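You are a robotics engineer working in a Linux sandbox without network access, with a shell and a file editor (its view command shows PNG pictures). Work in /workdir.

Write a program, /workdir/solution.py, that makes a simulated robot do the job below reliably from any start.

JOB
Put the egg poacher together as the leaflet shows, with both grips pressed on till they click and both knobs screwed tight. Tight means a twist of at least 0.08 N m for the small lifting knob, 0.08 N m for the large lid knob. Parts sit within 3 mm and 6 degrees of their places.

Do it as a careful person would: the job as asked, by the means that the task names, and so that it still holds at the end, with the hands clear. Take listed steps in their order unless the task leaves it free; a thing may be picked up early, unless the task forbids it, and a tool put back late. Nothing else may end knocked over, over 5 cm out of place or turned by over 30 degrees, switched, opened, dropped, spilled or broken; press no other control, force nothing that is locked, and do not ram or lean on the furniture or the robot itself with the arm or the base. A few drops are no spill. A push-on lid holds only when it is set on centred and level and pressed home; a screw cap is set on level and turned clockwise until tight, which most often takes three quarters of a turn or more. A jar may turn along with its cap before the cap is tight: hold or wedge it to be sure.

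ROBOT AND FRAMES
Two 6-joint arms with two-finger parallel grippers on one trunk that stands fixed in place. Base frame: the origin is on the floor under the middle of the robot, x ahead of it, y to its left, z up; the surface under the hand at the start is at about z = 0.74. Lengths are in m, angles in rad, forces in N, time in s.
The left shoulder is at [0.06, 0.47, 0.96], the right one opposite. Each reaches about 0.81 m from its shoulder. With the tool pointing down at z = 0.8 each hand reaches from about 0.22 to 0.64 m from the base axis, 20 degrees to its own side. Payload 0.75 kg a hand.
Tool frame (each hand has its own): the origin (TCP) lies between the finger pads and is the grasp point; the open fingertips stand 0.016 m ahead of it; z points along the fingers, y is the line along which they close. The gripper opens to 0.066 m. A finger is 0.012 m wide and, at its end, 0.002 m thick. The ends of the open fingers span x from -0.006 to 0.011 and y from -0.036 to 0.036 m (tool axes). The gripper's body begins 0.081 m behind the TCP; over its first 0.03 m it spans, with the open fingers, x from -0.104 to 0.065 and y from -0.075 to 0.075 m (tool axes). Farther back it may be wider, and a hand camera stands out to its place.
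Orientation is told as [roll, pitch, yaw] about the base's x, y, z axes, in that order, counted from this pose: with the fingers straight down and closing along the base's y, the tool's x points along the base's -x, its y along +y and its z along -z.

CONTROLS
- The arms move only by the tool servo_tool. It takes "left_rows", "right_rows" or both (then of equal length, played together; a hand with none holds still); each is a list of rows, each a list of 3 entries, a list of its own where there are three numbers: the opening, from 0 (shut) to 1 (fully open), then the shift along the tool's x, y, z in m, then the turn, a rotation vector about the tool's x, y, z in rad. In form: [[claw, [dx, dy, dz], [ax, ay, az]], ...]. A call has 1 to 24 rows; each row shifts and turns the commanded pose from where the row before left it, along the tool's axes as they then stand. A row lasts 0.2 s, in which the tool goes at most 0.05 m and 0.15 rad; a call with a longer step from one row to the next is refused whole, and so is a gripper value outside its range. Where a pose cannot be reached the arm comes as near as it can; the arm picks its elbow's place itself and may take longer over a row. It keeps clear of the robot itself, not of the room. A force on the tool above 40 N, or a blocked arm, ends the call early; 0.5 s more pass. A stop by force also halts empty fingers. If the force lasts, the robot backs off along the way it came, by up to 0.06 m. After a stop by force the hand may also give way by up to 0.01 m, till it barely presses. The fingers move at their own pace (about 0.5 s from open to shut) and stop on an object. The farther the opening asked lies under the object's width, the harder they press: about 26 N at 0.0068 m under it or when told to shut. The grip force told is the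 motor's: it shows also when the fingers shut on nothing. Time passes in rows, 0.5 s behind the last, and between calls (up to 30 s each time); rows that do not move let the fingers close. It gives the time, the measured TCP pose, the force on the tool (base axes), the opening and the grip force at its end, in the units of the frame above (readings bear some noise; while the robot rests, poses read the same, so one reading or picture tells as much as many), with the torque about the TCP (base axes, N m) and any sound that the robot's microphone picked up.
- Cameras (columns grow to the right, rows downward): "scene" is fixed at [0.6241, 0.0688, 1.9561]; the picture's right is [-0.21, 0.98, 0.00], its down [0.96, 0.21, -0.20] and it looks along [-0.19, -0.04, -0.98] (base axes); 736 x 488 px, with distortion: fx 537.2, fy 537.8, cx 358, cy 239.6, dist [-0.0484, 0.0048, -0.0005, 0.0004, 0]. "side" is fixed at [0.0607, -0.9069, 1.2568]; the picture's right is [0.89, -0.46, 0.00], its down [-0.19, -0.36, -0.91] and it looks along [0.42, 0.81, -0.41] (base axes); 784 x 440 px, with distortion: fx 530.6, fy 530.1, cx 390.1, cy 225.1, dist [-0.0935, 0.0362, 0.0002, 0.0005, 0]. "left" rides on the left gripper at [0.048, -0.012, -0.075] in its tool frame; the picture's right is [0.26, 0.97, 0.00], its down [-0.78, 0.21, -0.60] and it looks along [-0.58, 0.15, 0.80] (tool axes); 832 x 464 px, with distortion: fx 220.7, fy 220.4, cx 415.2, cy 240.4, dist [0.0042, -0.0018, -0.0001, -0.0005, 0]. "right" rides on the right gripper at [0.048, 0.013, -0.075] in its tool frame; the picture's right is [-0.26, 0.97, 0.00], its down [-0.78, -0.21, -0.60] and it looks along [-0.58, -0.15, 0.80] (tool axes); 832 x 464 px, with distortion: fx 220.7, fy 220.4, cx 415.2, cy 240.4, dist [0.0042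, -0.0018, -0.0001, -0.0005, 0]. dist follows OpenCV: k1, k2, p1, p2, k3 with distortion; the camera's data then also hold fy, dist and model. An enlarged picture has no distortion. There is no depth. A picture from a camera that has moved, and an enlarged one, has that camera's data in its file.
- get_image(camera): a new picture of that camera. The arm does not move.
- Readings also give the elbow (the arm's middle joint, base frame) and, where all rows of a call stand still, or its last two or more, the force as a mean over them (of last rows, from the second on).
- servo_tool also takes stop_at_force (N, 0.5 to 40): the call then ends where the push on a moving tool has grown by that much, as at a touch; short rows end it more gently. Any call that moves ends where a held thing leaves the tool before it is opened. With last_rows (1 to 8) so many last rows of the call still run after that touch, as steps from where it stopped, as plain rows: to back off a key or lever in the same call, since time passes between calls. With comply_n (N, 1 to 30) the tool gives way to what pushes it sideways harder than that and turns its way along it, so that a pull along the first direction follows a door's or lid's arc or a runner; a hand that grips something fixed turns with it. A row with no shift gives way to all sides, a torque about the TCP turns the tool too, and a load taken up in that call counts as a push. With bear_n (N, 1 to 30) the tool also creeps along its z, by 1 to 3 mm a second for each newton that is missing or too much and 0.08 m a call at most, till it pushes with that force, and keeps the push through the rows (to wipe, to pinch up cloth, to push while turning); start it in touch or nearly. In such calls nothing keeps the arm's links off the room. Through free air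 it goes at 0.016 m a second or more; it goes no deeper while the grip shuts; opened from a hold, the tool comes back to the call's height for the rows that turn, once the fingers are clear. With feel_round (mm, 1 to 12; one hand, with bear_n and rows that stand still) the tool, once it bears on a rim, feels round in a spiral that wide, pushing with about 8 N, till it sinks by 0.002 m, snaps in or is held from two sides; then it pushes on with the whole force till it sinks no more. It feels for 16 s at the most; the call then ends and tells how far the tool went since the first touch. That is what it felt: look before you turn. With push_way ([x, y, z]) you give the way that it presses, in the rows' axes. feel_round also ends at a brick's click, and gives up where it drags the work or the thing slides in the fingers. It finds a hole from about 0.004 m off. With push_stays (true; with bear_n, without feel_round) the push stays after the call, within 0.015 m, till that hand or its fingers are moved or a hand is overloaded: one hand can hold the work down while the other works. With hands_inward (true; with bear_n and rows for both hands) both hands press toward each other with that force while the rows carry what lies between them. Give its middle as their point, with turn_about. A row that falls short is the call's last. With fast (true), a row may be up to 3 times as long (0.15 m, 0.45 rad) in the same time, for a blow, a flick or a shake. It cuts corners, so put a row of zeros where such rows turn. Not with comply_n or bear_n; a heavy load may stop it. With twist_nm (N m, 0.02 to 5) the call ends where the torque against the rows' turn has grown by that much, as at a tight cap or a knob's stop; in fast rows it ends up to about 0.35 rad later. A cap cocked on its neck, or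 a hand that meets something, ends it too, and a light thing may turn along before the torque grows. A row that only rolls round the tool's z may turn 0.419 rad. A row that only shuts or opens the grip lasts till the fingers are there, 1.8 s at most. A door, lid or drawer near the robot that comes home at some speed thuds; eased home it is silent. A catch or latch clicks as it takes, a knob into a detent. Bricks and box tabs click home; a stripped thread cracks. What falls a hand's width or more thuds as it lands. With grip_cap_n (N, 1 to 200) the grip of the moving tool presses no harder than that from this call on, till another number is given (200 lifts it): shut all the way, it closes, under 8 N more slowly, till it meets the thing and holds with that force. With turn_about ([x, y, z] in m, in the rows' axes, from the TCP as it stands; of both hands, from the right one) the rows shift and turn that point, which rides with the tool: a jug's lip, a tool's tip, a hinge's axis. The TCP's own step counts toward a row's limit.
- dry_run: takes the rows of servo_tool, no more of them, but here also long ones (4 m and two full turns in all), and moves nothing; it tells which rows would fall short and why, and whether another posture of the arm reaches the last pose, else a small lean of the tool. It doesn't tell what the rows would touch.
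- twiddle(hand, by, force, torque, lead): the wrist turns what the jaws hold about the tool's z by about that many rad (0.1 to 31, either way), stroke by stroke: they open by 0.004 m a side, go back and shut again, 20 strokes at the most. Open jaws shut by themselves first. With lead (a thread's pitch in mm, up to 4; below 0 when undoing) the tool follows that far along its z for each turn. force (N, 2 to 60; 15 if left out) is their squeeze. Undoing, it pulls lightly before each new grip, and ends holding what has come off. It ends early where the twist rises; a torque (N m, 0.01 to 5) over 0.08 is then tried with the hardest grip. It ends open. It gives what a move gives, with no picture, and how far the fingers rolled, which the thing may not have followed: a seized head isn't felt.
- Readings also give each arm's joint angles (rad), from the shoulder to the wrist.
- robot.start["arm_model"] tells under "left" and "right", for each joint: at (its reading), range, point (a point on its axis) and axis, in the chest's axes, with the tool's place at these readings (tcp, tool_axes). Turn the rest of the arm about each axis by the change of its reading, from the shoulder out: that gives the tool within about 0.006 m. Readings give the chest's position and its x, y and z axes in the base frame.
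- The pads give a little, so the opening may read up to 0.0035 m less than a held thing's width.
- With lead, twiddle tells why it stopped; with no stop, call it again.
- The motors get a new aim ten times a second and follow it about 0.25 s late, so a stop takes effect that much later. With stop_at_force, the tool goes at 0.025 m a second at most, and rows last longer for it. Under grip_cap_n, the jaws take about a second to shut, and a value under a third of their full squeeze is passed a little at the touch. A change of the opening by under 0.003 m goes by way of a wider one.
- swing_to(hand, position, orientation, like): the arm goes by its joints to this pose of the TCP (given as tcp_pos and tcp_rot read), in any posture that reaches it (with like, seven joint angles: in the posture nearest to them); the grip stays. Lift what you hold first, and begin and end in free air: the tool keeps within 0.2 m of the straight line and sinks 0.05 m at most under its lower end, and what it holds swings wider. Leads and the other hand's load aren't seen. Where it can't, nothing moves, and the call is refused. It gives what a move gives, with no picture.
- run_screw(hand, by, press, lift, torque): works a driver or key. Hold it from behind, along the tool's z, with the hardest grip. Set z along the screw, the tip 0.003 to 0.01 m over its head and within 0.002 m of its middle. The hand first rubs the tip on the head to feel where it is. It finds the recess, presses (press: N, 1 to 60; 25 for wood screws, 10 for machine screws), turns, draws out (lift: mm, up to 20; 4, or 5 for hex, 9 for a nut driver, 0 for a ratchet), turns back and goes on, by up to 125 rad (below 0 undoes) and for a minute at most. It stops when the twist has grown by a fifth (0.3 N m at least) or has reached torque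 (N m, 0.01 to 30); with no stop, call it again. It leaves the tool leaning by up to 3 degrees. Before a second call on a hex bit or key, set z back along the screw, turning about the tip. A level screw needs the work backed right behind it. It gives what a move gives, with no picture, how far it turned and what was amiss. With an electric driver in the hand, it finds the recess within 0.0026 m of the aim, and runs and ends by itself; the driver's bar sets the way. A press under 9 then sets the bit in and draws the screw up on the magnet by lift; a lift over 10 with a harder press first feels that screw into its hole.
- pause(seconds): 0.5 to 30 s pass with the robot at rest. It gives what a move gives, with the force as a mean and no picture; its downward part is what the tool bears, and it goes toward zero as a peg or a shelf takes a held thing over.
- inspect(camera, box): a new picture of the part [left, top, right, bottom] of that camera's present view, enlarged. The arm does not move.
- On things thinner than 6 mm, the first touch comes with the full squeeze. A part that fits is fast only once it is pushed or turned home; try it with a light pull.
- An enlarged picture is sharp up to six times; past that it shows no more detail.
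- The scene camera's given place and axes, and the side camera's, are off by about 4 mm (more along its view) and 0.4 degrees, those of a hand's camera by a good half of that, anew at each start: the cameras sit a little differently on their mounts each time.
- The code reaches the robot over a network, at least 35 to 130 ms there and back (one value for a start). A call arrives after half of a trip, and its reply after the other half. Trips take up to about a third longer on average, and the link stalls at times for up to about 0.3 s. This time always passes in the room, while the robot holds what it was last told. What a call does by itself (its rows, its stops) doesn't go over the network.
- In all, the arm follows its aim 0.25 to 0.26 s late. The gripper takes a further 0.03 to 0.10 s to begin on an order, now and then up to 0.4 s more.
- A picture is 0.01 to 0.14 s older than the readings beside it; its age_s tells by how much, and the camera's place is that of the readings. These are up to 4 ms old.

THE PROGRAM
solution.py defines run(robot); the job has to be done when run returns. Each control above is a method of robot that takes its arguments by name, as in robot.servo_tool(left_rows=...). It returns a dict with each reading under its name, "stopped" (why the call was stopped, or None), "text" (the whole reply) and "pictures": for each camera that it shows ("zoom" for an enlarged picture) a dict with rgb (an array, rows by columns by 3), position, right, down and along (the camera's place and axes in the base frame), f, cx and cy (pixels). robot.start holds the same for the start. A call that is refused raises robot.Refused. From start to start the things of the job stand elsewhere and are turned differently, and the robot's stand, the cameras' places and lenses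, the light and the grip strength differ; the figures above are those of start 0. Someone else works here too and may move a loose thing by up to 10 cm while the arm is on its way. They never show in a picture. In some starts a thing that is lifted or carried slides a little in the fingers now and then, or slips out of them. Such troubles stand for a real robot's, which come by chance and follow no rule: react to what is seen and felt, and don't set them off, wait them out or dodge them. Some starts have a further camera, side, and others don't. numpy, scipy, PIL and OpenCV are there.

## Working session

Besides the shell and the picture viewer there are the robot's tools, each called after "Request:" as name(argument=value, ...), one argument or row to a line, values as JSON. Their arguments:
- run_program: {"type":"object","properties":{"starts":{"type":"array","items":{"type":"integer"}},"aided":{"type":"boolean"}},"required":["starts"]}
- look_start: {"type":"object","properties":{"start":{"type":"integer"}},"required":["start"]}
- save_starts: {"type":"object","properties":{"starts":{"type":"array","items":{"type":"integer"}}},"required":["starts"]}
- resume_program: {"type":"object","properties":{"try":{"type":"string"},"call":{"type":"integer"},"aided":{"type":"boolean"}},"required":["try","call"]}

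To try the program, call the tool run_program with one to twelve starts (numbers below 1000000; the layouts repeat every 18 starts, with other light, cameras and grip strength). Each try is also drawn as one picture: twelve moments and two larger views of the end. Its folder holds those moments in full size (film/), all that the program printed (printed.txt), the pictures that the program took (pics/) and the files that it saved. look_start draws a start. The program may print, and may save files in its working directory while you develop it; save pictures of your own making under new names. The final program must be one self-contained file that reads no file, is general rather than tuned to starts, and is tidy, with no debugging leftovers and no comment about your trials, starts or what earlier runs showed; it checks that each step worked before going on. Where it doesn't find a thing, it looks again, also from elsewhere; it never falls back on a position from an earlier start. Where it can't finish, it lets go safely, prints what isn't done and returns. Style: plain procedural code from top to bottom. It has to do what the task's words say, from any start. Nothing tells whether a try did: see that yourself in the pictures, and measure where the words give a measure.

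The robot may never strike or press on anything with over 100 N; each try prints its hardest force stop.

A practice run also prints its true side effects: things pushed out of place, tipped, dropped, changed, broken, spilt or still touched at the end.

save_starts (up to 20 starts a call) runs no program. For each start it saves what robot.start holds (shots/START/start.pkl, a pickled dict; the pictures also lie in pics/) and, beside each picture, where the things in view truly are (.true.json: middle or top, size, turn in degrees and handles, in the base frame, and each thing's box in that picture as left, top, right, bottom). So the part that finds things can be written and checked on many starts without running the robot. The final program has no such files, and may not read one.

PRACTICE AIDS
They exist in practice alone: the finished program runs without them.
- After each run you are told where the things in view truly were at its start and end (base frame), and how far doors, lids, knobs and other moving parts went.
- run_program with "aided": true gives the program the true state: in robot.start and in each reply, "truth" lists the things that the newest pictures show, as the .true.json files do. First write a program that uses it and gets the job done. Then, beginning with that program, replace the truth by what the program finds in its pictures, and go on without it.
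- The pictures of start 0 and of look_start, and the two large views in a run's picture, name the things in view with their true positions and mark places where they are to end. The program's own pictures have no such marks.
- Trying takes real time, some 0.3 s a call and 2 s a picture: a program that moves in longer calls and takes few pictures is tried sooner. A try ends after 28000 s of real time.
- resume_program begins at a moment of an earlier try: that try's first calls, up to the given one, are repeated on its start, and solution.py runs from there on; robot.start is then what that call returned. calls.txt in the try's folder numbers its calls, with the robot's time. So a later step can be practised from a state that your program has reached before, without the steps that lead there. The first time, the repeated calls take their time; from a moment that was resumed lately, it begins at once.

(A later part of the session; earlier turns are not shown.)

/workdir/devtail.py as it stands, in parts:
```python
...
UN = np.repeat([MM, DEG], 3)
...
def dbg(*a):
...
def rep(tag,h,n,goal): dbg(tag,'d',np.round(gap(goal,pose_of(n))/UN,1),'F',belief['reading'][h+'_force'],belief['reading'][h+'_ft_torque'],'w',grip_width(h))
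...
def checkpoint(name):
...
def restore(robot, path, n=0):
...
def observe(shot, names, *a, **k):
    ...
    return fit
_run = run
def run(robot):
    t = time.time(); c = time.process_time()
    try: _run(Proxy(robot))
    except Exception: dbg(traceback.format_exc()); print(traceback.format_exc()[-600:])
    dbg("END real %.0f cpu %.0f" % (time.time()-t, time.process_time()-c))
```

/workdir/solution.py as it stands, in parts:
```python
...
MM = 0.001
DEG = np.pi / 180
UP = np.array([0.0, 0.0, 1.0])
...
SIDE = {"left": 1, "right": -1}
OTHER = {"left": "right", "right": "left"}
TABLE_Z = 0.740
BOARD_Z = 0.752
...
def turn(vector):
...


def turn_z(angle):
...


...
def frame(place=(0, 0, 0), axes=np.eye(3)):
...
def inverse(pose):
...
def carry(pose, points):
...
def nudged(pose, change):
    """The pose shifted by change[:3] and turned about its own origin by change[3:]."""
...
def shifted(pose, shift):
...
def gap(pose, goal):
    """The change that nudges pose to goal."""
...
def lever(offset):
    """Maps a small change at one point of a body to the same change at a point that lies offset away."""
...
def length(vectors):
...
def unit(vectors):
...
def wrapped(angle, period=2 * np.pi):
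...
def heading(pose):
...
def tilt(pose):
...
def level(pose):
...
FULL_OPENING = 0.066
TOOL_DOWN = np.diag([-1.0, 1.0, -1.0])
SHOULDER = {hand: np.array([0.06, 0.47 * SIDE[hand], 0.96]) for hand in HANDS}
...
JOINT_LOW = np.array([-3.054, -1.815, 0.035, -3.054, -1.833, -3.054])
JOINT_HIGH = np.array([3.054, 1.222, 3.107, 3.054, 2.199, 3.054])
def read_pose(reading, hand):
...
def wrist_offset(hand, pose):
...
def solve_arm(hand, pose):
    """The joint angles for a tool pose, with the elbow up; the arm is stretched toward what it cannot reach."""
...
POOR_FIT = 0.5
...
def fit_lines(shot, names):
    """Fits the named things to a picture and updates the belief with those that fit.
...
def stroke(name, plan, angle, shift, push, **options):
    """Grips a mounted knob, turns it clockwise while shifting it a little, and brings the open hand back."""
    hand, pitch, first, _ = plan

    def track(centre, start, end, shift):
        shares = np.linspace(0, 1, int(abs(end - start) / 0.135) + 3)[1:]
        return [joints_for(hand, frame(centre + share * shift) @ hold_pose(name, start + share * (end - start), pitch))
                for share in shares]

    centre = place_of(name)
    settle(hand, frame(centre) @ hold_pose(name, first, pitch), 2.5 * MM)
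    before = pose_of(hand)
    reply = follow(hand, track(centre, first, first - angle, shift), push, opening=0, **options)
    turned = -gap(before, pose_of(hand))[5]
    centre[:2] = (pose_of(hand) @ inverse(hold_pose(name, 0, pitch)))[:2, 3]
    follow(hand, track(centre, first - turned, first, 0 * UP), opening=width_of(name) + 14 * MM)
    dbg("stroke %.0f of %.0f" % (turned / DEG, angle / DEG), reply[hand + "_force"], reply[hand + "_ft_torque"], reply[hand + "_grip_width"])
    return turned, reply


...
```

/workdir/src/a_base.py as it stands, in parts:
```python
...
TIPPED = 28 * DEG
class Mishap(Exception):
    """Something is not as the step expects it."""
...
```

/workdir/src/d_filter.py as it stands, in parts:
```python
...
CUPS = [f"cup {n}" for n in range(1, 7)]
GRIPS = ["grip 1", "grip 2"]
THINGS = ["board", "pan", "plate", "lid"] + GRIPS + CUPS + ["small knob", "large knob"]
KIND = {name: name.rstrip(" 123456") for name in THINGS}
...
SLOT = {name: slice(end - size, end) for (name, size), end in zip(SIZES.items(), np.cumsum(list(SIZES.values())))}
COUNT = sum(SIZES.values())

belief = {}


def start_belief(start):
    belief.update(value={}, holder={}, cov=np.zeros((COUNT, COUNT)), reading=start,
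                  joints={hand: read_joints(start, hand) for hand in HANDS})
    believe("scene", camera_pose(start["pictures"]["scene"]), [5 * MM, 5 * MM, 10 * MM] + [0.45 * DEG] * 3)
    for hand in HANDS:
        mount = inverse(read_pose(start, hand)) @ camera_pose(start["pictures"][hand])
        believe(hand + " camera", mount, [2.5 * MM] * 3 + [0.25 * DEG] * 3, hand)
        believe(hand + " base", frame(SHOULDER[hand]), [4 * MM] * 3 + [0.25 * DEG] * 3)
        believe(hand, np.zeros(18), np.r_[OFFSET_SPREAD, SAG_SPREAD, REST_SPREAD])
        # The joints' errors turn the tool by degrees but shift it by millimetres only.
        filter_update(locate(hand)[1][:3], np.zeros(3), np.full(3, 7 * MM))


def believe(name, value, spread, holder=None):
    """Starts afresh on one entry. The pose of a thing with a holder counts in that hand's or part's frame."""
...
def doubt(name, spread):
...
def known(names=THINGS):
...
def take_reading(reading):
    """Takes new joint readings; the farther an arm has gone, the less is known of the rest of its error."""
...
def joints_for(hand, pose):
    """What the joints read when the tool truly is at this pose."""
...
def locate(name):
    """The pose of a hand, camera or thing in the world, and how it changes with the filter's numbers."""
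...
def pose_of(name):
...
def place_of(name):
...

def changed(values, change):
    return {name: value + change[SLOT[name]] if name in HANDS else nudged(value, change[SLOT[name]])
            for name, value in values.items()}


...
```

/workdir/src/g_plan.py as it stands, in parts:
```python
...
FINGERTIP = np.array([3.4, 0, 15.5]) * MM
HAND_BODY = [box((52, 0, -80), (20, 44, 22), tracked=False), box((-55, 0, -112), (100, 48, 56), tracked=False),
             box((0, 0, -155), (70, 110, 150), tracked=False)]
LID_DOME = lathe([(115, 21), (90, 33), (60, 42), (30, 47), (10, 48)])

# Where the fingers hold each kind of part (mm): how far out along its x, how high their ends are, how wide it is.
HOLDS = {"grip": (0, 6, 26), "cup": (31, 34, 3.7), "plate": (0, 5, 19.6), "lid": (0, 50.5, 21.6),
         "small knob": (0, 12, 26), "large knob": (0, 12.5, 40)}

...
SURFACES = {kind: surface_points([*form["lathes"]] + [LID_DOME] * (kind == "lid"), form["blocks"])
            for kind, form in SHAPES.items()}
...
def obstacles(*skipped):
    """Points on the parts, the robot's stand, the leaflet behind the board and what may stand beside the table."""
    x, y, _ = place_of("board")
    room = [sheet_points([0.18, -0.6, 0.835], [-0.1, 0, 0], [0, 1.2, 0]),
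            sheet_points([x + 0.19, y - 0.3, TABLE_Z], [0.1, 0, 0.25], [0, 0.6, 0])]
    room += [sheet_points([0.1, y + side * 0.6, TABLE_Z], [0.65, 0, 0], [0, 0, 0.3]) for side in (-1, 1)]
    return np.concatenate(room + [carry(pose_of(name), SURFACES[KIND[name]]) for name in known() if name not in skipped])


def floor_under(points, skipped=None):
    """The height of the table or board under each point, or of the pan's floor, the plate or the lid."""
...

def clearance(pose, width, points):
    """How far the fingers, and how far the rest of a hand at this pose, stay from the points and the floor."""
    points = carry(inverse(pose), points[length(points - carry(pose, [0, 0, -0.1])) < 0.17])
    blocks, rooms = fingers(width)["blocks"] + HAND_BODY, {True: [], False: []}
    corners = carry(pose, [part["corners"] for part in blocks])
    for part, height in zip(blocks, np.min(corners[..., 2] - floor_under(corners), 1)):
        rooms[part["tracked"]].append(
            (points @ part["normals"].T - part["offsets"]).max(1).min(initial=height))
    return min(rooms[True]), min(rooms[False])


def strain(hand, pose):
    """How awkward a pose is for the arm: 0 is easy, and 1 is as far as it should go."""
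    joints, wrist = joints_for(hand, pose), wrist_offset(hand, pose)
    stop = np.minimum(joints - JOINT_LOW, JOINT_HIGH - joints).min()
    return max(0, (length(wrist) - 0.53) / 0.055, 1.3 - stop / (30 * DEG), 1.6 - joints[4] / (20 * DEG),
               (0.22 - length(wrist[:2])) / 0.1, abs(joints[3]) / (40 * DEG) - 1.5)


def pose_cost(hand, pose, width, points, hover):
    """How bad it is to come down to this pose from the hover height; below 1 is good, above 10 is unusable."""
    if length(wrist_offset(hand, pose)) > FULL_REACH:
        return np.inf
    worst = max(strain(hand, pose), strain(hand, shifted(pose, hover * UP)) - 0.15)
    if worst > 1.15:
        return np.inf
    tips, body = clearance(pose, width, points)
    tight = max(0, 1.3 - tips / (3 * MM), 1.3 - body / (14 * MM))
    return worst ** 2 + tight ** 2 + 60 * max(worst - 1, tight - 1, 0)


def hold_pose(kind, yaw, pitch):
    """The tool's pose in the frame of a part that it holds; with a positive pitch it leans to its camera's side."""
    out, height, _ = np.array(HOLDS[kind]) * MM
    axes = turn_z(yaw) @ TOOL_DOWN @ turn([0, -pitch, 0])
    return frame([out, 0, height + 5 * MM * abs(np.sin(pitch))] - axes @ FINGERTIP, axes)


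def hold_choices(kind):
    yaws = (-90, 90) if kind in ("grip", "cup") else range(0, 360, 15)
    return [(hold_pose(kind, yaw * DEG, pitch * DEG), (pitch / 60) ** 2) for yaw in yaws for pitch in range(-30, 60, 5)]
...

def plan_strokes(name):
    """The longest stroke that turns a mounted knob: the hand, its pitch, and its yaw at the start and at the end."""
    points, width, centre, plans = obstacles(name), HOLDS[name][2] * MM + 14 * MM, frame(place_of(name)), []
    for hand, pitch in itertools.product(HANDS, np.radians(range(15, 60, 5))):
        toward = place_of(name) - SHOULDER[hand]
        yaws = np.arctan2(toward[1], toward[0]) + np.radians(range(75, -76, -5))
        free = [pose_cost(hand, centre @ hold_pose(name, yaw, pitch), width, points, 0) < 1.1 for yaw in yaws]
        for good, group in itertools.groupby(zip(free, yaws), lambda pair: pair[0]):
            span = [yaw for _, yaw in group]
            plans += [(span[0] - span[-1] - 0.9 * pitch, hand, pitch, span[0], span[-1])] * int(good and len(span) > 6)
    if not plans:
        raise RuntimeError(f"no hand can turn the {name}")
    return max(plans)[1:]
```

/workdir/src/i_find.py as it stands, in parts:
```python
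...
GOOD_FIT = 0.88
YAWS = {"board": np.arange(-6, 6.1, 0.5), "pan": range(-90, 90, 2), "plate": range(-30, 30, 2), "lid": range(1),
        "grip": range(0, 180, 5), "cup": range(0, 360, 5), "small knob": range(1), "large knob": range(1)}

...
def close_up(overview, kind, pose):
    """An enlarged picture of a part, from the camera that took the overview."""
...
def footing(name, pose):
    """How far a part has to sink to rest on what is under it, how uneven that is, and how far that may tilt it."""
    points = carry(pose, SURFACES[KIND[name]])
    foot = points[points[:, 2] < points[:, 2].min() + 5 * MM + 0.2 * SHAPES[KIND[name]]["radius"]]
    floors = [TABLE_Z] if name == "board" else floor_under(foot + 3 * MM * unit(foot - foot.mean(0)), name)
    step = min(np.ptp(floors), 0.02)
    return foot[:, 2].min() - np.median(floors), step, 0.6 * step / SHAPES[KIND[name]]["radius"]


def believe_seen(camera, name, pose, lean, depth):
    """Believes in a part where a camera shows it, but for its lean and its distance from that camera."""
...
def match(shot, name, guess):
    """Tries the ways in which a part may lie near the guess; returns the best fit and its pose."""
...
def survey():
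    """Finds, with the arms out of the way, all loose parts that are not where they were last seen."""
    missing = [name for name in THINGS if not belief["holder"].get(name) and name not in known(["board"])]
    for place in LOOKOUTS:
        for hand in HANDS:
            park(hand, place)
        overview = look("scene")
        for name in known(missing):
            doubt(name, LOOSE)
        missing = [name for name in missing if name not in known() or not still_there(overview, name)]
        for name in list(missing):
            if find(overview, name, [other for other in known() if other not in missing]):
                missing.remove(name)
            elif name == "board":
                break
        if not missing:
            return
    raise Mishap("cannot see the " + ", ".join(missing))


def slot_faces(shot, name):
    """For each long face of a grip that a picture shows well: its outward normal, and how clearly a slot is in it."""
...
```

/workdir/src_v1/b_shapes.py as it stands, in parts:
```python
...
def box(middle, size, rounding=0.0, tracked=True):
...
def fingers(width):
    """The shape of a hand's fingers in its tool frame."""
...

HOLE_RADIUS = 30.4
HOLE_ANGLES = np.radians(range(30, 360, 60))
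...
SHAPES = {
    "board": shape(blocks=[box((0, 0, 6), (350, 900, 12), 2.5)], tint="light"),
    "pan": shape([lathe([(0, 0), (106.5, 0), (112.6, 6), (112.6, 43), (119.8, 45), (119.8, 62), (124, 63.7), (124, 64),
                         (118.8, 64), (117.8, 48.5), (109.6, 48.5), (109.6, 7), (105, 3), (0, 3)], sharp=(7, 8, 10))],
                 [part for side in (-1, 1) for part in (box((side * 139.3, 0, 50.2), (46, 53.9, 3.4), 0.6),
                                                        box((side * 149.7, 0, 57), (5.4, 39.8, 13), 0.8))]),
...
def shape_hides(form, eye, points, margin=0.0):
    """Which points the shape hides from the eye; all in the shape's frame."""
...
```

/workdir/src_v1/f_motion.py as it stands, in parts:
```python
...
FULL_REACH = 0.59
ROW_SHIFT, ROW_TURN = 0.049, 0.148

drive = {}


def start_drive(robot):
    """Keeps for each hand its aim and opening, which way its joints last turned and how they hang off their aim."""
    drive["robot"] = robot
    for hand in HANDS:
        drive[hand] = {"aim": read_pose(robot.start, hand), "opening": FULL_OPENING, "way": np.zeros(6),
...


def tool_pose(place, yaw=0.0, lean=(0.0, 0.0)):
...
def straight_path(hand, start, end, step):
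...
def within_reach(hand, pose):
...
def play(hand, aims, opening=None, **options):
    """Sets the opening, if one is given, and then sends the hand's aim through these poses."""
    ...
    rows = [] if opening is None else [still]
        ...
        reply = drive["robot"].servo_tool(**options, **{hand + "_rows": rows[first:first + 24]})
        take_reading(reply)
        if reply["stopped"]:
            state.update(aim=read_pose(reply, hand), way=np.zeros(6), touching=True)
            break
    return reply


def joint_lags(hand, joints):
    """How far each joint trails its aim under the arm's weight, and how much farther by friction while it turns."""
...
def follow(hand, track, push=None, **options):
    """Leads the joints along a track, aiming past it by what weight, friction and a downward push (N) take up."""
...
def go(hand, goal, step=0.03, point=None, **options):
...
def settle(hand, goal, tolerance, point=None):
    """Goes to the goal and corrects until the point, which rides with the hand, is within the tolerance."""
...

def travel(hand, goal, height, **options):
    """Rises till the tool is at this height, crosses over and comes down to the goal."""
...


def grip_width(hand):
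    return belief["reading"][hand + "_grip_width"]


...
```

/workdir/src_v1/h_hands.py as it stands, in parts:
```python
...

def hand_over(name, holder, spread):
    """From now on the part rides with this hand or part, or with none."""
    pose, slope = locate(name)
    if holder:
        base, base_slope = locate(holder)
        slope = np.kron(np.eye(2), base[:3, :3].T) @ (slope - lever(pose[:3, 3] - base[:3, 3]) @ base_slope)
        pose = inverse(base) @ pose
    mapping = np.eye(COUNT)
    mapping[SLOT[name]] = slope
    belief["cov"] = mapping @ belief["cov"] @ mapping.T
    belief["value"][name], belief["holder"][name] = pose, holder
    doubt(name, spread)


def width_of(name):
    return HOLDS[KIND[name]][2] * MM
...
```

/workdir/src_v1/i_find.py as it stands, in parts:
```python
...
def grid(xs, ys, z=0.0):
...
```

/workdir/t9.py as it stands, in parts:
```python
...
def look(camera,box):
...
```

```bash
cd /workdir && python3 - <<'E'
s=open('src/i_find.py').read()
s=s.replace('''    floors = [TABLE_Z] if name == "board" else floor_under(foot + 3 * MM * unit(foot - foot.mean(0)), name)
    step = min(np.ptp(floors), 0.02)
    return foot[:, 2].min() - np.median(floors), step,''','''    spots = np.r_[[foot.mean(0)], foot + 3 * MM * unit(foot - foot.mean(0))]
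    floors = [TABLE_Z] if name == "board" else floor_under(spots, name)
    step = min(np.ptp(floors), 0.02)
    return foot[:, 2].min() - (floors[0] + np.mean(floors)) / 2, step,''').replace('"grip": range(0, 180, 5)','"grip": range(-90, 90, 5)')
open('src/h_find.py','w').write(s)
import os; os.remove('src/i_find.py'); os.remove('src/h_hands.py')

s=open('src/f_motion.py').read()
s=s.replace('''ROW_SHIFT, ROW_TURN = 0.049, 0.148
''','''ROW_SHIFT, ROW_TURN = 0.049, 0.148
TRAVEL_Z = 0.925
ROOM_WIDTH = 0.6
LOOKOUTS = [(0.1, 0.2, 1.08), (0.28, 0.42, 1.08), (0.1, 0.2, 1.0)]
''')
s=s.replace('''    drive["robot"] = robot
''','''    drive.update(robot=robot, heard="")
''')
s=s.replace('''        take_reading(reply)
        if reply["stopped"]:
            state.update(aim=read_pose(reply, hand), way=np.zeros(6), touching=True)
            break
''','''        take_reading(reply)
        drive["heard"] += "".join(line for line in reply["text"].splitlines() if "heard" in line)
        if reply["stopped"]:
            state.update(aim=read_pose(reply, hand), way=np.zeros(6), touching=True)
            if "torque grew" not in reply["stopped"]:
                raise Mishap(reply["stopped"])
            break
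''')
a=s.index("def travel("); b=s.index("def grip_width")
s=s[:a]+'''def off_walls(pose):
    if "board" not in known():
        return pose
    sides = carry(pose, hand_solids(FULL_OPENING)["corners"])[..., 1] - place_of("board")[1]
    return shifted(pose, [0, min(ROOM_WIDTH - sides.max(), 0) + max(-ROOM_WIDTH - sides.min(), 0), 0])


def travel(hand, goal, height=TRAVEL_Z, **options):
    """Rises till the tool is at this height, crosses over and comes down to the goal."""
    start, goal = pose_of(hand), within_reach(hand, goal)
    first, second = (within_reach(hand, shifted(pose, max(height - pose[2, 3], 0) * UP)) for pose in (start, goal))
    rise, cross, sink = (straight_path(hand, a, b, 0.035) if length(gap(a, b)) > 0.1 * MM else []
                         for a, b in ((start, first), (first, second), (second, goal)))
    return follow(hand, [joints_for(hand, pose) for pose in [*rise, *map(off_walls, cross), *sink]], **options)


def park(hand, place=(0.2, 0.3, 1.02)):
    place = np.array(place) * [1, SIDE[hand], 1]
    x, y, _ = place - SHOULDER[hand]
    if length(place_of(hand) - place) > 0.03:
        travel(hand, tool_pose(place, np.arctan2(y, x)), 0.96)


'''+s[b:]
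open('src/f_motion.py','w').write(s)

s=open('src/b_shapes.py').read()
s=s.replace('''HOLE_RADIUS = 30.4''','''@functools.lru_cache
def hand_solids(width):
    """The blocks that make up a whole hand, stacked; the tracked ones are the fingers' blades."""
    body = [((52, 0, -80), (20, 44, 22)), ((-55, 0, -112), (100, 48, 56)), ((0, 0, -155), (70, 110, 150))]
    blocks = fingers(width)["blocks"] + [box(middle, size, tracked=False) for middle, size in body]
    return {key: np.array([part[key] for part in blocks]) for key in blocks[0]}


HOLE_RADIUS = 30.4''')
open('src/b_shapes.py','w').write(s)

s=open('src/g_plan.py').read()
a=s.index("HAND_BODY"); b=s.index("LID_DOME =")
s=s[:a]+s[b:]
s=s.replace('''HOLDS = {"grip": (0, 6, 26), "cup": (31, 34, 3.7), "plate": (0, 5, 19.6), "lid": (0, 50.5, 21.6),
         "small knob"''','''HOLDS = {"grip": (0, 6, 26), "lying grip": (0, 10, 22), "cup": (31, 34, 3.7), "plate": (0, 5, 19.6),
         "lid": (0, 50.5, 21.6), "small knob"''')
s=s.replace("LID_DOME = ","EASY, USABLE = 4, 40\nLID_DOME = ").replace("y + side * 0.6,","y + side * ROOM_WIDTH,")
a=s.index("def clearance"); b=s.index("def plan_strokes")
s=s[:a]+'''def clearance(pose, width, points):
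    """How far the fingers, and how far the rest of a hand at this pose, stay from the points and the floor."""
    points, solids = carry(inverse(pose), points), hand_solids(width)
    points = points[np.abs(points + 0.1 * UP).max(1) < 0.13]
    corners = carry(pose, solids["corners"])
    room = np.minimum((solids["normals"] @ points.T - solids["offsets"][..., None]).max(1).min(1, initial=1),
                      np.min(corners[..., 2] - floor_under(corners), 1))
    return room[solids["tracked"]].min(), room[~solids["tracked"]].min()


def strain(hand, pose):
    """How awkward a pose is for the arm: 0 is easy, and 1 is as far as it should go."""
    joints, wrist = solve_arm(hand, pose) - belief["value"][hand][:6], wrist_offset(hand, pose)
    stop = np.minimum(joints - JOINT_LOW, JOINT_HIGH - joints).min()
    return max(0, (length(wrist) - 0.53) / 0.055, 1.3 - stop / (30 * DEG), 1.6 - joints[4] / (20 * DEG),
               (0.22 - length(wrist[:2])) / 0.1, abs(joints[3]) / (40 * DEG) - 1.5)


def backed(pose, distance):
    """The tool's pose drawn back as nearly straight up as its fingers allow."""
    return shifted(pose, distance * unit(UP - pose[2, 1] * pose[:3, 1]))


def pose_cost(hand, pose, width, points, hover):
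    """How bad it is to come down to this pose from the hover height; below 1 is good."""
    if length(wrist_offset(hand, pose)) > FULL_REACH:
        return np.inf
    worst = max(strain(hand, pose), strain(hand, backed(pose, hover)) - 0.15)
    if worst > 1.15:
        return np.inf
    tips, body = clearance(pose, width, points)
    tight = max(0, 1.3 - tips / (3 * MM), 1.3 - body / (14 * MM))
    return worst ** 2 + tight ** 2 + 60 * max(worst - 1, tight - 1, 0)


def posture(name):
    """The part's entry in HOLDS: a grip that lies on its side is held across its height."""
    if belief["holder"][name] in HANDS:
        lying = abs(belief["value"][name][1, 2]) > 0.7
    else:
        lying = abs(pose_of(name)[2, 0]) > 0.7
    return "lying grip" if lying and name in GRIPS else KIND[name]


def width_of(name):
    return HOLDS[posture(name)][2] * MM


def hold_pose(kind, yaw, pitch):
    """The tool's pose in the frame of a part that it holds; with a positive pitch it leans to its camera's side."""
    out, height, _ = np.array(HOLDS[kind]) * MM
    axes = turn_z(yaw) @ TOOL_DOWN @ turn([0, -pitch, 0])
    return frame([out, 0, height + 5 * MM * abs(np.sin(pitch))] - axes @ FINGERTIP, axes)


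def hold_choices(name):
    """Each hand and hold in which the part can be moved now, with what that hold costs by itself."""
    if belief["holder"][name] in HANDS:
        return [(belief["holder"][name], inverse(belief["value"][name]), 0)]
    kind, stand = posture(name), frame()
    if kind == "lying grip":
        up = np.sign(pose_of(name)[2, 0])
        stand = frame([-13 * MM * up, 0, 11 * MM], turn([0, up * np.pi / 2, 0]))
    yaws = (-90, 90) if name in GRIPS + CUPS else range(0, 360, 15)
    return [(hand, stand @ hold_pose(kind, yaw * DEG, pitch * DEG), (pitch / 60) ** 2)
            for hand in HANDS for yaw in yaws for pitch in range(-30, 60, 5)]


def hold_costs(name, holds, poses, spare):
    """The cost of each hold (columns) with the part at each pose (rows) and the fingers opened by spare."""
    points, width, costs = obstacles(name), width_of(name) + spare, {}

    def cost(hand, pose):
        key = (hand, *np.round(pose[:3].ravel(), 3))
        if key not in costs:
            costs[key] = pose_cost(hand, pose, width, points, 0.04)
        return costs[key]

    return np.array([[cost(hand, pose @ hold) + own for hand, hold, own in holds] for pose in poses])


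def usable_holds(name):
    """The holds in which the part can be taken from where it is, with what that costs."""
    holds = hold_choices(name)
    if belief["holder"][name] in HANDS:
        return holds
    costs = hold_costs(name, holds, [pose_of(name)], 8 * MM)[0]
    return [(hand, hold, cost) for (hand, hold, _), cost in zip(holds, costs) if cost < USABLE]


def plan_move(name, goals, biases=0):
    """The best way to bring a part to one of several poses: its cost, the hand, the hold and that pose's index."""
    holds = usable_holds(name)
    if not holds:
        return np.inf, None, None, None
    costs = hold_costs(name, holds, goals, 4 * MM)
    index, choice = np.unravel_index(np.argmin(costs + np.reshape(biases, (-1, 1))), costs.shape)
    return costs[index, choice], *holds[choice][:2], index


def free_spots(name):
    """Places on the board with room for the part, the roomiest first."""
    others = np.concatenate([carry(pose_of(other), SURFACES[KIND[other]]) for other in THINGS[1:] if other != name])
    spots, chosen = carry(pose_of("board"), grid(np.linspace(-0.11, 0.07, 7), np.linspace(-0.36, 0.36, 25), 0.012)), []
    rooms = length((spots[:, None] - others)[..., :2]).min(1) - SHAPES[KIND[name]]["radius"]
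    for index in np.argsort(-rooms):
        if floor_under(spots[index]) <= BOARD_Z and all(length(spots[index] - spot) > 0.07 for spot in chosen):
            chosen += [spots[index]] * int(rooms[index] > 5 * MM or not chosen)
    return chosen[:8]


def plan_rest(name, seats=()):
    """The best way to stand a part upright on the board, where it can be taken on to one of the seats.

    Returns its cost, the hand, the hold and the pose in which to let go.
    """
    rest = frame()
    if posture(name) == "lying grip":
        # Let go past its balance, it falls onto its slot.
        rest = frame(axes=turn([0, -np.sign(pose_of(name)[2, 0]) * 40 * DEG, 0]))
        rest[2, 3] = 3 * MM - carry(rest, SURFACES["grip"])[:, 2].min()
    goals = [frame(spot, turn_z(yaw * DEG)) @ rest for spot in free_spots(name) for yaw in range(0, 360, 30)]
    onward = 0
    if len(seats) and belief["holder"][name] not in HANDS:
        holds = hold_choices(name)
        costs = hold_costs(name, holds, seats, 4 * MM).min(0)
        holds = [(*holds[index][:2], costs[index]) for index in np.argsort(costs)[:12]]
        onward = hold_costs(name, holds, goals, 8 * MM).min(1).clip(max=USABLE)
    cost, hand, hold, index = plan_move(name, goals, onward)
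    return cost, hand, hold, goals[index or 0]


def plan_view(name, way):
    """The best hand and tool pose for a look at a part from this direction, and the cost."""
    points, marks, plans = obstacles(), carry(pose_of(name), SURFACES[KIND[name]][::7]), []
    for hand, yaw, lean in itertools.product(HANDS, np.radians(range(0, 360, 20)), (0, 0.5)):
        mount = belief["value"][hand + " camera"]
        axes = turn_z(yaw) @ TOOL_DOWN @ turn([0, -lean, 0])
        pose = frame(marks.mean(0) + 0.19 * unit(way) - axes @ mount[:3, 3], axes)
        seen = carry(inverse(pose @ mount), marks)
        unseen = np.any(np.abs(seen[:, :2]) > seen[:, 2:] * [1.3, 0.85], 1) | shape_hides(
            fingers(FULL_OPENING), mount[:3, 3], carry(inverse(pose), marks), 3 * MM)
        plans.append((pose_cost(hand, pose, FULL_OPENING, points, 0) + 8 * unseen.mean()
                      + 0.1 * length(solve_arm(hand, pose) - belief["joints"][hand]), hand, pose))
    return min(plans, key=lambda plan: plan[0])


'''+s[b:]
s=s.replace("raise RuntimeError","raise Mishap").replace("HOLDS[name][2] * MM + 14 * MM","width_of(name) + 14 * MM")
open('src/g_plan.py','w').write(s)
s=open('src/d_filter.py').read()
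s=s.replace('''belief = {}
''','''# How far a thing may stray unseen: standing loose, when it is gripped or let go, and sliding in the fingers.
LOOSE = np.array([2 * MM, 2 * MM, 0.2 * MM, 0.1 * DEG, 0.1 * DEG, 2 * DEG])
HANDLED = np.repeat([1.2 * MM, 2.5 * DEG], 3)
SLIDING = np.array([3 * MM, 0.3 * MM, 3 * MM, 1 * DEG, 6 * DEG, 1 * DEG])

belief = {}
''')
s=s.replace('''def changed(values''','''def hand_over(name, holder, spread):
    """From now on the part rides with this hand or part, or with none."""
    pose, slope = locate(name)
    if holder:
        base, base_slope = locate(holder)
        slope = np.kron(np.eye(2), base[:3, :3].T) @ (slope - lever(pose[:3, 3] - base[:3, 3]) @ base_slope)
        pose = inverse(base) @ pose
    mapping = np.eye(COUNT)
    mapping[SLOT[name]] = slope
    belief["cov"] = mapping @ belief["cov"] @ mapping.T
    belief["value"][name], belief["holder"][name] = pose, holder
    doubt(name, spread)


def changed(values''').replace("[0.45 * DEG] * 3","[0.5 * DEG] * 3")
open('src/d_filter.py','w').write(s)
E
cat > src/i_hands.py <<'E'
# ---------------------------------------------------------------- taking parts and putting them down

def nearby(hand):
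    return [name for name in known(THINGS[1:]) if length((place_of(name) - place_of(hand))[:2]) < 0.28] + [hand]


def glance(hand, *expected):
    """Fits all that is near to a picture from the hand, in which the expected parts must not be missing."""
    fits = observe(look(hand), nearby(hand))
    for name in expected:
        if fits.get(name, 1) < 0.42:
            raise Mishap(f"the {name} is not where it should be")
    return fits


def examine(hand, name):
    """Looks at a loose part from the hand, allowing that it may lie in another way. Returns the picture."""
    shot = look(hand)
    doubt(name, LOOSE)
    fit = observe(shot, nearby(hand)).get(name, 0)
    if fit < GOOD_FIT:
        better, pose = match(shot, name, pose_of(name))
        dbg("  match", name, "%.2f" % better, gap(pose_of(name), pose) / UN)
        if better > max(fit + 0.07, 0.7):
            believe_seen(shot["camera"], name, pose, 3 * DEG, 4 * MM)
            fit = fit_lines(shot, [name]).get(name, 0)
    if fit < POOR_FIT:
        hand_over(name, None, LOOSE)
        raise Mishap(f"the {name} is not where it was")
    return shot


def held_by(hand):
    return [name for name in known() if belief["holder"][name] == hand]


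def holds(hand, name):
    return -3.6 * MM < grip_width(hand) - width_of(name) < 2 * MM and grip_width(hand) > 1.5 * MM


def take(hand, name, hold):
    """Picks the part up in this hold and lifts it a little."""
    planned = pose_of(name)
    park(OTHER[hand])
    travel(hand, backed(planned @ hold, 0.06), opening=opening_at(name, planned @ hold))
    for height in (0.024, 0.02):
        examine(hand, name)
        change = gap(planned, pose_of(name))
        if length(change[:3]) > 0.015 or length(change[3:]) > 15 * DEG:
            raise Mishap(f"the {name} lies otherwise than planned")
        settle(hand, backed(pose_of(name) @ hold, height), 5 * MM)
    settle(hand, pose_of(name) @ hold, 1.3 * MM)
    hand_over(name, hand, HANDLED)
    play(hand, [], opening=0)
    if holds(hand, name):
        go(hand, shifted(pose_of(hand), 0.02 * UP), 0.01)
    if not holds(hand, name):
        raise Mishap(f"the fingers missed the {name}")
    check_load(hand, name)


def check_load(hand, name, *expected):
    """Sees how the part sits in the fingers now."""
    doubt(name, SLIDING)
    glance(hand, name, *expected)


def opening_at(name, pose):
    """An opening that frees the part and keeps the fingers off its neighbours."""
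    points = obstacles(name)
    roomy = [spare for spare in (16 * MM, 11 * MM) if clearance(pose, width_of(name) + spare, points)[0] > 1.9 * MM]
    return width_of(name) + max(roomy, default=7 * MM)


def withdraw(hand):
    go(hand, within_reach(hand, backed(pose_of(hand), 0.045)), 0.012)


def jostled(base):
    """Allows for the base, and what it stands on, having been pushed a little."""
    while base:
        doubt(base, LOOSE)
        base = belief["holder"][base]


def deliver(hand, name, hold, base, seat, heights, pushes):
    """Brings the part to a seat on its base (or with none, to a pose in the world) and lets go of it.

    It is lined up at each of the heights (mm) but the last, and pushed on to that one ever harder until it snaps in.
    """
    def above(height):
        part = shifted((level(pose_of(base)) if base else frame()) @ seat, height * MM * UP)
        return part @ inverse(belief["value"][name]), part[:3, 3]

    if name not in held_by(hand):
        take(hand, name, hold)
    dbg("inhand", gap(inverse(hold), belief["value"][name]) / UN, grip_width(hand))
    travel(hand, above(heights[0] + 19)[0], 0.86 + max(hold[2, 3], 0.03))
    check_load(hand, name, base)
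    go(hand, above(heights[0] + 4)[0], 0.012)
    check_load(hand, name, base)
    drive["heard"] = ""
    for height in heights[:-1]:
        goal, point = above(height)
        settle(hand, goal, 1.2 * MM if base else 3 * MM, point)
        rep("z%d" % height, hand, name, above(0)[0] @ belief["value"][name])
    goal, point = above(heights[-1])
    for push in pushes:
        if "snap" not in drive["heard"]:
            go(hand, goal, 0.003, point, push=push)
            rep("push%d" % push, hand, name, above(0)[0] @ belief["value"][name])
    jostled(base)
    opening = opening_at(name, pose_of(hand))
    hand_over(name, base, HANDLED)
    play(hand, [], opening=opening)
    withdraw(hand)


def stand_on_board(name, seats=()):
    cost, hand, hold, goal = plan_rest(name, seats)
    dbg("REST", name, hand, "cost %.1f" % cost, goal[:3, 3] / MM, heading(goal) / DEG)
    if cost > USABLE:
        raise Mishap(f"no hand can move the {name}")
    deliver(hand, name, hold, None, goal, (10, 0), (0,))
    believe(name, level(frame([*goal[:2, 3], BOARD_Z], goal[:3, :3])), 2 * LOOSE)


def recover():
    """Frees the hands that hold nothing and finds all parts anew."""
    for hand in HANDS:
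        for name in held_by(hand):
            if not holds(hand, name):
                hand_over(name, None, HANDLED)
        if not held_by(hand) and place_of(hand)[2] < TRAVEL_Z:
            play(hand, [], opening=max(drive[hand]["opening"], grip_width(hand) + 0.01 * (drive[hand]["opening"] == 0)))
            withdraw(hand)
    survey()


E
cat > src/j_job.py <<'E'
# ---------------------------------------------------------------- the job

# For each kind of part: what it sits on, how far out and how high (mm), in which directions and turned by how much.
SEATS = {"grip": ("pan", 149.7, 50.5, (0, 180), (0, 180)),
         "plate": ("pan", 0, 47.3, range(0, 360, 15), (0,)),
         "small knob": ("plate", 0, 15.2, range(0, 360, 15), (0,)),
         "cup": ("plate", 76, -24.4, range(30, 360, 60), (0,)),
         "lid": ("pan", 0, 56.5, range(0, 360, 15), (0,)),
         "large knob": ("lid", 0, 60.8, range(0, 360, 15), (0,))}
THREAD_LENGTH = 6 * MM
TIGHT_TWIST = 0.16


def free_seats(name):
    """The part's base, and the poses in its frame where the part may sit."""
    base, out, height, ways, spins = SEATS[KIND[name]]
    seats = [frame(axes=turn_z(way * DEG)) @ frame([out * MM, 0, height * MM], turn_z(spin * DEG))
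             for way in ways for spin in spins]
    taken = [belief["value"][other] for other in known()
             if other != name and KIND[other] == KIND[name] and mounted(other)]
    return base, [seat for seat in seats if all(length(seat[:3, 3] - pose[:3, 3]) > 0.02 for pose in taken)]


def seat_poses(name):
    base, seats = free_seats(name)
    return [level(pose_of(base)) @ seat for seat in seats]


def mounted(name):
    return belief["holder"][name] == SEATS[KIND[name]][0]


def seat_miss(name):
    """How far a part is beside and above its nearest seat, and how far it is tilted and turned from it."""
    miss = min((gap(seat, pose_of(name)) for seat in seat_poses(name)),
               key=lambda miss: length(miss[:3]) + 0.01 * length(miss[3:]))
    return np.array([length(miss[:2]), miss[2], length(miss[3:5]), abs(miss[5])])


def set_on(name, heights, pushes, limits, biases=0):
    """Takes a part to a seat, by way of the board if need be, and checks it against the limits of its seat_miss."""
    cost, hand, hold, index = plan_move(name, seat_poses(name), biases)
    if cost > 2 * EASY:
        stand_on_board(name, seat_poses(name))
        cost, hand, hold, index = plan_move(name, seat_poses(name), biases)
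    if cost > USABLE:
        raise Mishap(f"no hand can bring the {name} to its place")
    dbg("PLAN", name, hand, "cost %.1f pitch %.0f" % (cost, np.arctan2(-hold[2, 0], -hold[2, 2]) / DEG))
    base, seats = free_seats(name)
    deliver(hand, name, hold, base, seats[index], heights, pushes)
    fit = glance(hand).get(name, 0)
    dbg("MISS", name, seat_miss(name) / UN[1:5], drive["heard"])
    if fit < POOR_FIT or np.any(np.abs(seat_miss(name)) > np.multiply(limits, [MM, MM, DEG, DEG])):
        hand_over(name, None, HANDLED)


def get_bearings():
    """Finds the parts, and learns from a few views how each arm is bent."""
    survey()
    for hand in HANDS:
        for place, yaw in (((0.32, 0.22, 1.06), 0), ((0.4, 0.3, 0.93), 0.6), ((0.42, 0.2, 0.92), -2.0)):
            travel(hand, tool_pose(np.array(place) * [1, SIDE[hand], 1], yaw * SIDE[hand]), opening=FULL_OPENING)
            glance(hand)
        park(hand)


def find_slot(name):
    """Looks at both sides of a grip, and settles in which face its slot is."""
    faces = []
    for side in (-1, 1):
        cost, hand, pose = plan_view(name, UP + 0.7 * side * np.cross(pose_of(name)[:3, 1], UP))
        dbg("VIEW", name, hand, "cost %.1f" % cost, pose[:3, 3])
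        if cost < EASY:
            park(OTHER[hand])
            travel(hand, pose, opening=FULL_OPENING)
            faces += slot_faces(close_up(examine(hand, name), "grip", pose_of(name)), name)
    dbg("FACES", [(f.round(1).tolist(), round(float(c), 2)) for f, c in faces])
    pose, middle = pose_of(name), frame(SHAPES["grip"]["middle"])

    def likelihood(roll):
        slot = -(pose[:3, :3] @ turn([0, roll, 0]))[:, 2]
        return sum(clear - 0.35 for out, clear in faces if out @ slot > 0.7) - 0.1 * slot[2] + 0.15 * np.cos(2 * roll)

    roll = max(np.radians([0, 90, 180, 270]), key=likelihood)
    belief["value"][name] = pose @ middle @ frame(axes=turn([0, roll, 0])) @ inverse(middle)


def fit_grip(name):
    if belief["holder"][name] is None:
        find_slot(name)
    if posture(name) == "lying grip":
        stand_on_board(name)
        find_slot(name)
    if belief["holder"][name] is None and tilt(pose_of(name)) > 2 * TIPPED:
        raise Mishap(f"the slot of the {name} does not face down")
    set_on(name, (16, 7, 0), (5, 9, 13, 17, 21), (4, 2.5, 6, 6))
    if not mounted(name) or "snap" not in drive["heard"]:
        hand_over(name, None, HANDLED)
        raise Mishap(f"the {name} did not click on")


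def fit_cover(name):
    """Lays the plate or the lid into the pan."""
    set_on(name, (20, 8, 0), (3,), (5, 2.5, 1.5, 180))
    if not mounted(name):
        raise Mishap(f"the {name} does not lie flat in the pan")


def stroke(name, plan, angle, shift, push, **options):
    """Grips a mounted knob, turns it clockwise while shifting it a little, and brings the open hand back.

    Returns how far the hand turned, and whether the twist stopped it.
    """
    hand, pitch, first, _ = plan

    def track(centre, start, end, shift):
        shares = np.linspace(0, 1, int(abs(end - start) / 0.135) + 3)[1:]
        return [joints_for(hand, frame(centre + share * shift) @ hold_pose(name, start + share * (end - start), pitch))
                for share in shares]

    centre = place_of(name)
    settle(hand, frame(centre) @ hold_pose(name, first, pitch), 2.5 * MM)
    before = pose_of(hand)
    reply = follow(hand, track(centre, first, first - angle, shift), push, opening=0, **options)
    turned, gripped = -gap(before, pose_of(hand))[5], holds(hand, name)
    centre[:2] = (pose_of(hand) @ inverse(hold_pose(name, 0, pitch)))[:2, 3]
    follow(hand, track(centre, first - turned, first, 0 * UP), opening=width_of(name) + 14 * MM)
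    dbg("stroke %.0f of %.0f" % (turned / DEG, angle / DEG), reply[hand + "_force"], reply[hand + "_ft_torque"], reply[hand + "_grip_width"])
    return turned, gripped and bool(reply["stopped"])


def reach_knob(name):
    """Brings the open hand that turns this knob best around it, and returns the plan for its strokes."""
    plan = hand, pitch, first, _ = plan_strokes(name)
    dbg("STROKES", hand, np.array(plan[1:]) / DEG)
    park(OTHER[hand])
    travel(hand, frame(place_of(name) + 0.03 * UP) @ hold_pose(name, first, pitch), place_of(name)[2] + 0.08,
           opening=width_of(name) + 14 * MM)
    glance(hand, name)
    settle(hand, frame(place_of(name) + 0.018 * UP) @ hold_pose(name, first, pitch), 4 * MM)
    return plan


def fit_knob(name):
    base, _, height, _, _ = SEATS[name]
    if not mounted(name):
        set_on(name, (14, 6), (4,), (3, 11, 8, 180))
        if not mounted(name):
            raise Mishap(f"the {name} is not on its stud")
        believe(name, frame((height * MM + np.clip(seat_miss(name)[1], 0, THREAD_LENGTH)) * UP),
                [0.1 * MM, 0.1 * MM, MM, 0.1 * DEG, 0.1 * DEG, 0], base)
    plan = hand, _, first, last = reach_knob(name)
    anchor, stops = place_of("pan"), 0
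    for _ in range(40):
        home = seat_miss(name)[1] < 0.8 * MM
        shift = np.clip((anchor - place_of(name)) * [1, 1, 0], -2.5 * MM, 2.5 * MM)
        _, stopped = stroke(name, plan, first - last, shift, 2 + 2 * home, **{"twist_nm": TIGHT_TWIST} if home else {})
        stops += stopped
        jostled(base)
        doubt(name, [0, 0, 0.4 * MM, 0, 0, 0])
        doubt(base, [0, 0, 0, 0, 0, 15 * DEG * home])
        if glance(hand, base).get(name, 0) < 0.42:
            hand_over(name, None, HANDLED)
            raise Mishap(f"the {name} came off its stud")
        dbg("gap %.2f" % (seat_miss(name)[1] / MM), "base", seat_miss(base) / UN[1:5], "pan", (place_of("pan") - anchor) / MM)
        if stops == 2:
            return withdraw(hand)
    raise Mishap(f"the {name} does not get tight")


def turn_cover(knob, angle):
    """Turns the plate or the lid clockwise by its knob, and leaves it in the middle of the pan."""
    name = SEATS[knob][0]
    goal = heading(belief["value"][name]) - angle
    plan = hand, _, first, last = reach_knob(knob)
    for count in range(10):
        offset = (place_of("pan") - place_of(name)) * [1, 1, 0]
        if angle < 1.5 * DEG and length(offset) < (1.2 + count / 12) * MM:
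            break
        turned, _ = stroke(knob, plan, np.clip(angle - 3 * DEG * (angle > 12 * DEG), 0, first - last), offset, 0)
        belief["value"][name] = nudged(belief["value"][name], np.r_[0, 0, 0, 0, 0, -turned])
        jostled(name)
        doubt(name, [0, 0, 0, 0, 0, 5 * DEG])
        glance(hand, name)
        angle -= turned
        if name == "plate":
            angle += wrapped(heading(belief["value"][name]) - goal - angle)
        dbg(name, "left %.1f" % (angle / DEG), seat_miss(name) / UN[1:5])
    withdraw(hand)
    glance(hand, name)


def plate_skew():
    """How far the plate has to turn clockwise for its holes to stand to the grips as in the leaflet."""
    return (heading(belief["value"]["plate"]) + 2.5 * DEG) % (60 * DEG) - 2.5 * DEG


def askew_cups():
    return [name for name in CUPS if not mounted(name) or np.any(seat_miss(name) > [2.3 * MM, 2 * MM, 3 * DEG, 3.5 * DEG])]


def fit_cups():
    """Fills the holes that the hands reach, and turns the plate on for the others, until all sits true."""
    for _ in range(24):
        skew, loose = plate_skew(), [name for hand in HANDS for name in held_by(hand)] or askew_cups()
        if (skew > 2.5 * DEG or seat_miss("plate")[0] > 2.2 * MM) and not any(map(held_by, HANDS)):
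            turn_cover("small knob", skew)
            continue
        if not loose:
            return
        # The far holes come first, since the near ones stay within reach when the plate turns.
        biases = {name: [-10 * seat[0, 3] for seat in seat_poses(name)] for name in loose}
        plans = {name: plan_move(name, seat_poses(name), biases[name]) for name in loose}
        name = min(loose, key=lambda name: plans[name][0] + 1.5 * (plans[name][1] == "right"))
        dbg("CUPS", {n: (round(p[0], 1), p[1]) for n, p in plans.items()})
        reachable = hold_costs(name, hold_choices(name), seat_poses(name), 4 * MM).min() < EASY
        if plans[name][0] > 2 * EASY and (mounted(name) or not reachable) and belief["holder"][name] not in HANDS:
            turn_cover("small knob", skew + 60 * DEG)
            continue
        set_on(name, (30, 15, 6, 1), (0,), (4, 3, 5, 20), biases[name])
        if not mounted(name):
            raise Mishap(f"the {name} is not in its hole")
    raise Mishap("the cups do not sit true")


def centre_lid():
    if seat_miss("lid")[0] > 1.2 * MM:
        turn_cover("large knob", 10 * DEG)
    if seat_miss("lid")[0] > 2.2 * MM:
        raise Mishap("the lid is off centre")


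STEPS = [("finding the parts", get_bearings),
         ("pressing on the first grip", fit_grip, "grip 1"),
         ("pressing on the second grip", fit_grip, "grip 2"),
         ("laying in the cup plate", fit_cover, "plate"),
         ("screwing on the lifting knob", fit_knob, "small knob"),
         ("setting in the cups", fit_cups),
         ("putting on the lid", fit_cover, "lid"),
         ("screwing on the lid knob", fit_knob, "large knob"),
         ("centring the lid", centre_lid)]


def persist(step, *names):
    """Does a step; after a mishap it looks at everything anew and tries again."""
    for attempts_left in reversed(range(8)):
        try:
            if attempts_left < 7:
                recover()
            return step(*names)
        except Mishap as mishap:
            dbg("MISHAP", mishap)
            if not attempts_left:
                raise
            print(f"Trying again: {mishap}.")


def clear_hands():
    for hand in HANDS:
        try:
            for name in held_by(hand):
                stand_on_board(name)
            if drive[hand]["opening"] == 0:
                play(hand, [], opening=grip_width(hand) + 0.01)
            park(hand)
        except Mishap as mishap:
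            print(f"The {hand} hand is not clear: {mishap}.")


def run(robot):
    start_belief(robot.start)
    start_drive(robot)
    for index, (_, step, *names) in enumerate(STEPS):
        try:
            persist(step, *names)
        except (Mishap, robot.Refused) as trouble:
            print(f"Stopped: {trouble}. Not done: {', '.join(entry[0] for entry in STEPS[index:])}.")
            break
    else:
        print("The poacher is put together.")
    clear_hands()
E
python3 - <<'E'
s=open('/workdir/devtail.py').read()
s=s.replace("_run = run\n",'''_persist = persist
def persist(step, *names):
    dbg("STEP", step.__name__, *names); checkpoint("%s%s" % (step.__name__, "".join(names).replace(" ", "")))
    if step.__name__ in globals().get("STOP_AT", ()): raise Mishap("dev stop")
    return _persist(step, *names)
def resume_at(robot, run, ck, n):
    import glob
    restore(robot, glob.glob('/workdir/runs/%s/ck_%s.pkl' % (run, ck))[0], n)
    k = [i for i, e in enumerate(STEPS) if e[1].__name__ + "".join(e[2:]).replace(" ", "") == ck][0]
    try:
        for e in STEPS[k:]: persist(*e[1:])
    except Mishap as m: print(m)
    clear_hands()
_run = run
''').replace('''    dbg("END real''','''    try: dbg("FINAL", "; ".join("%s %s" % (n, np.round(seat_miss(n) / UN[1:5], 1)) for n in THINGS[2:] if mounted(n)), "skew %.1f" % (plate_skew() / DEG))
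    except Exception: pass
    dbg("END real''')
open('/workdir/devtail.py','w').write(s)
E
echo 'STOP_AT=("fit_knob",)' > e9.py; ./mk.sh e9.py && python3 -m pyflakes solution.py 2>/dev/null | head
```

```text
(no output)
```

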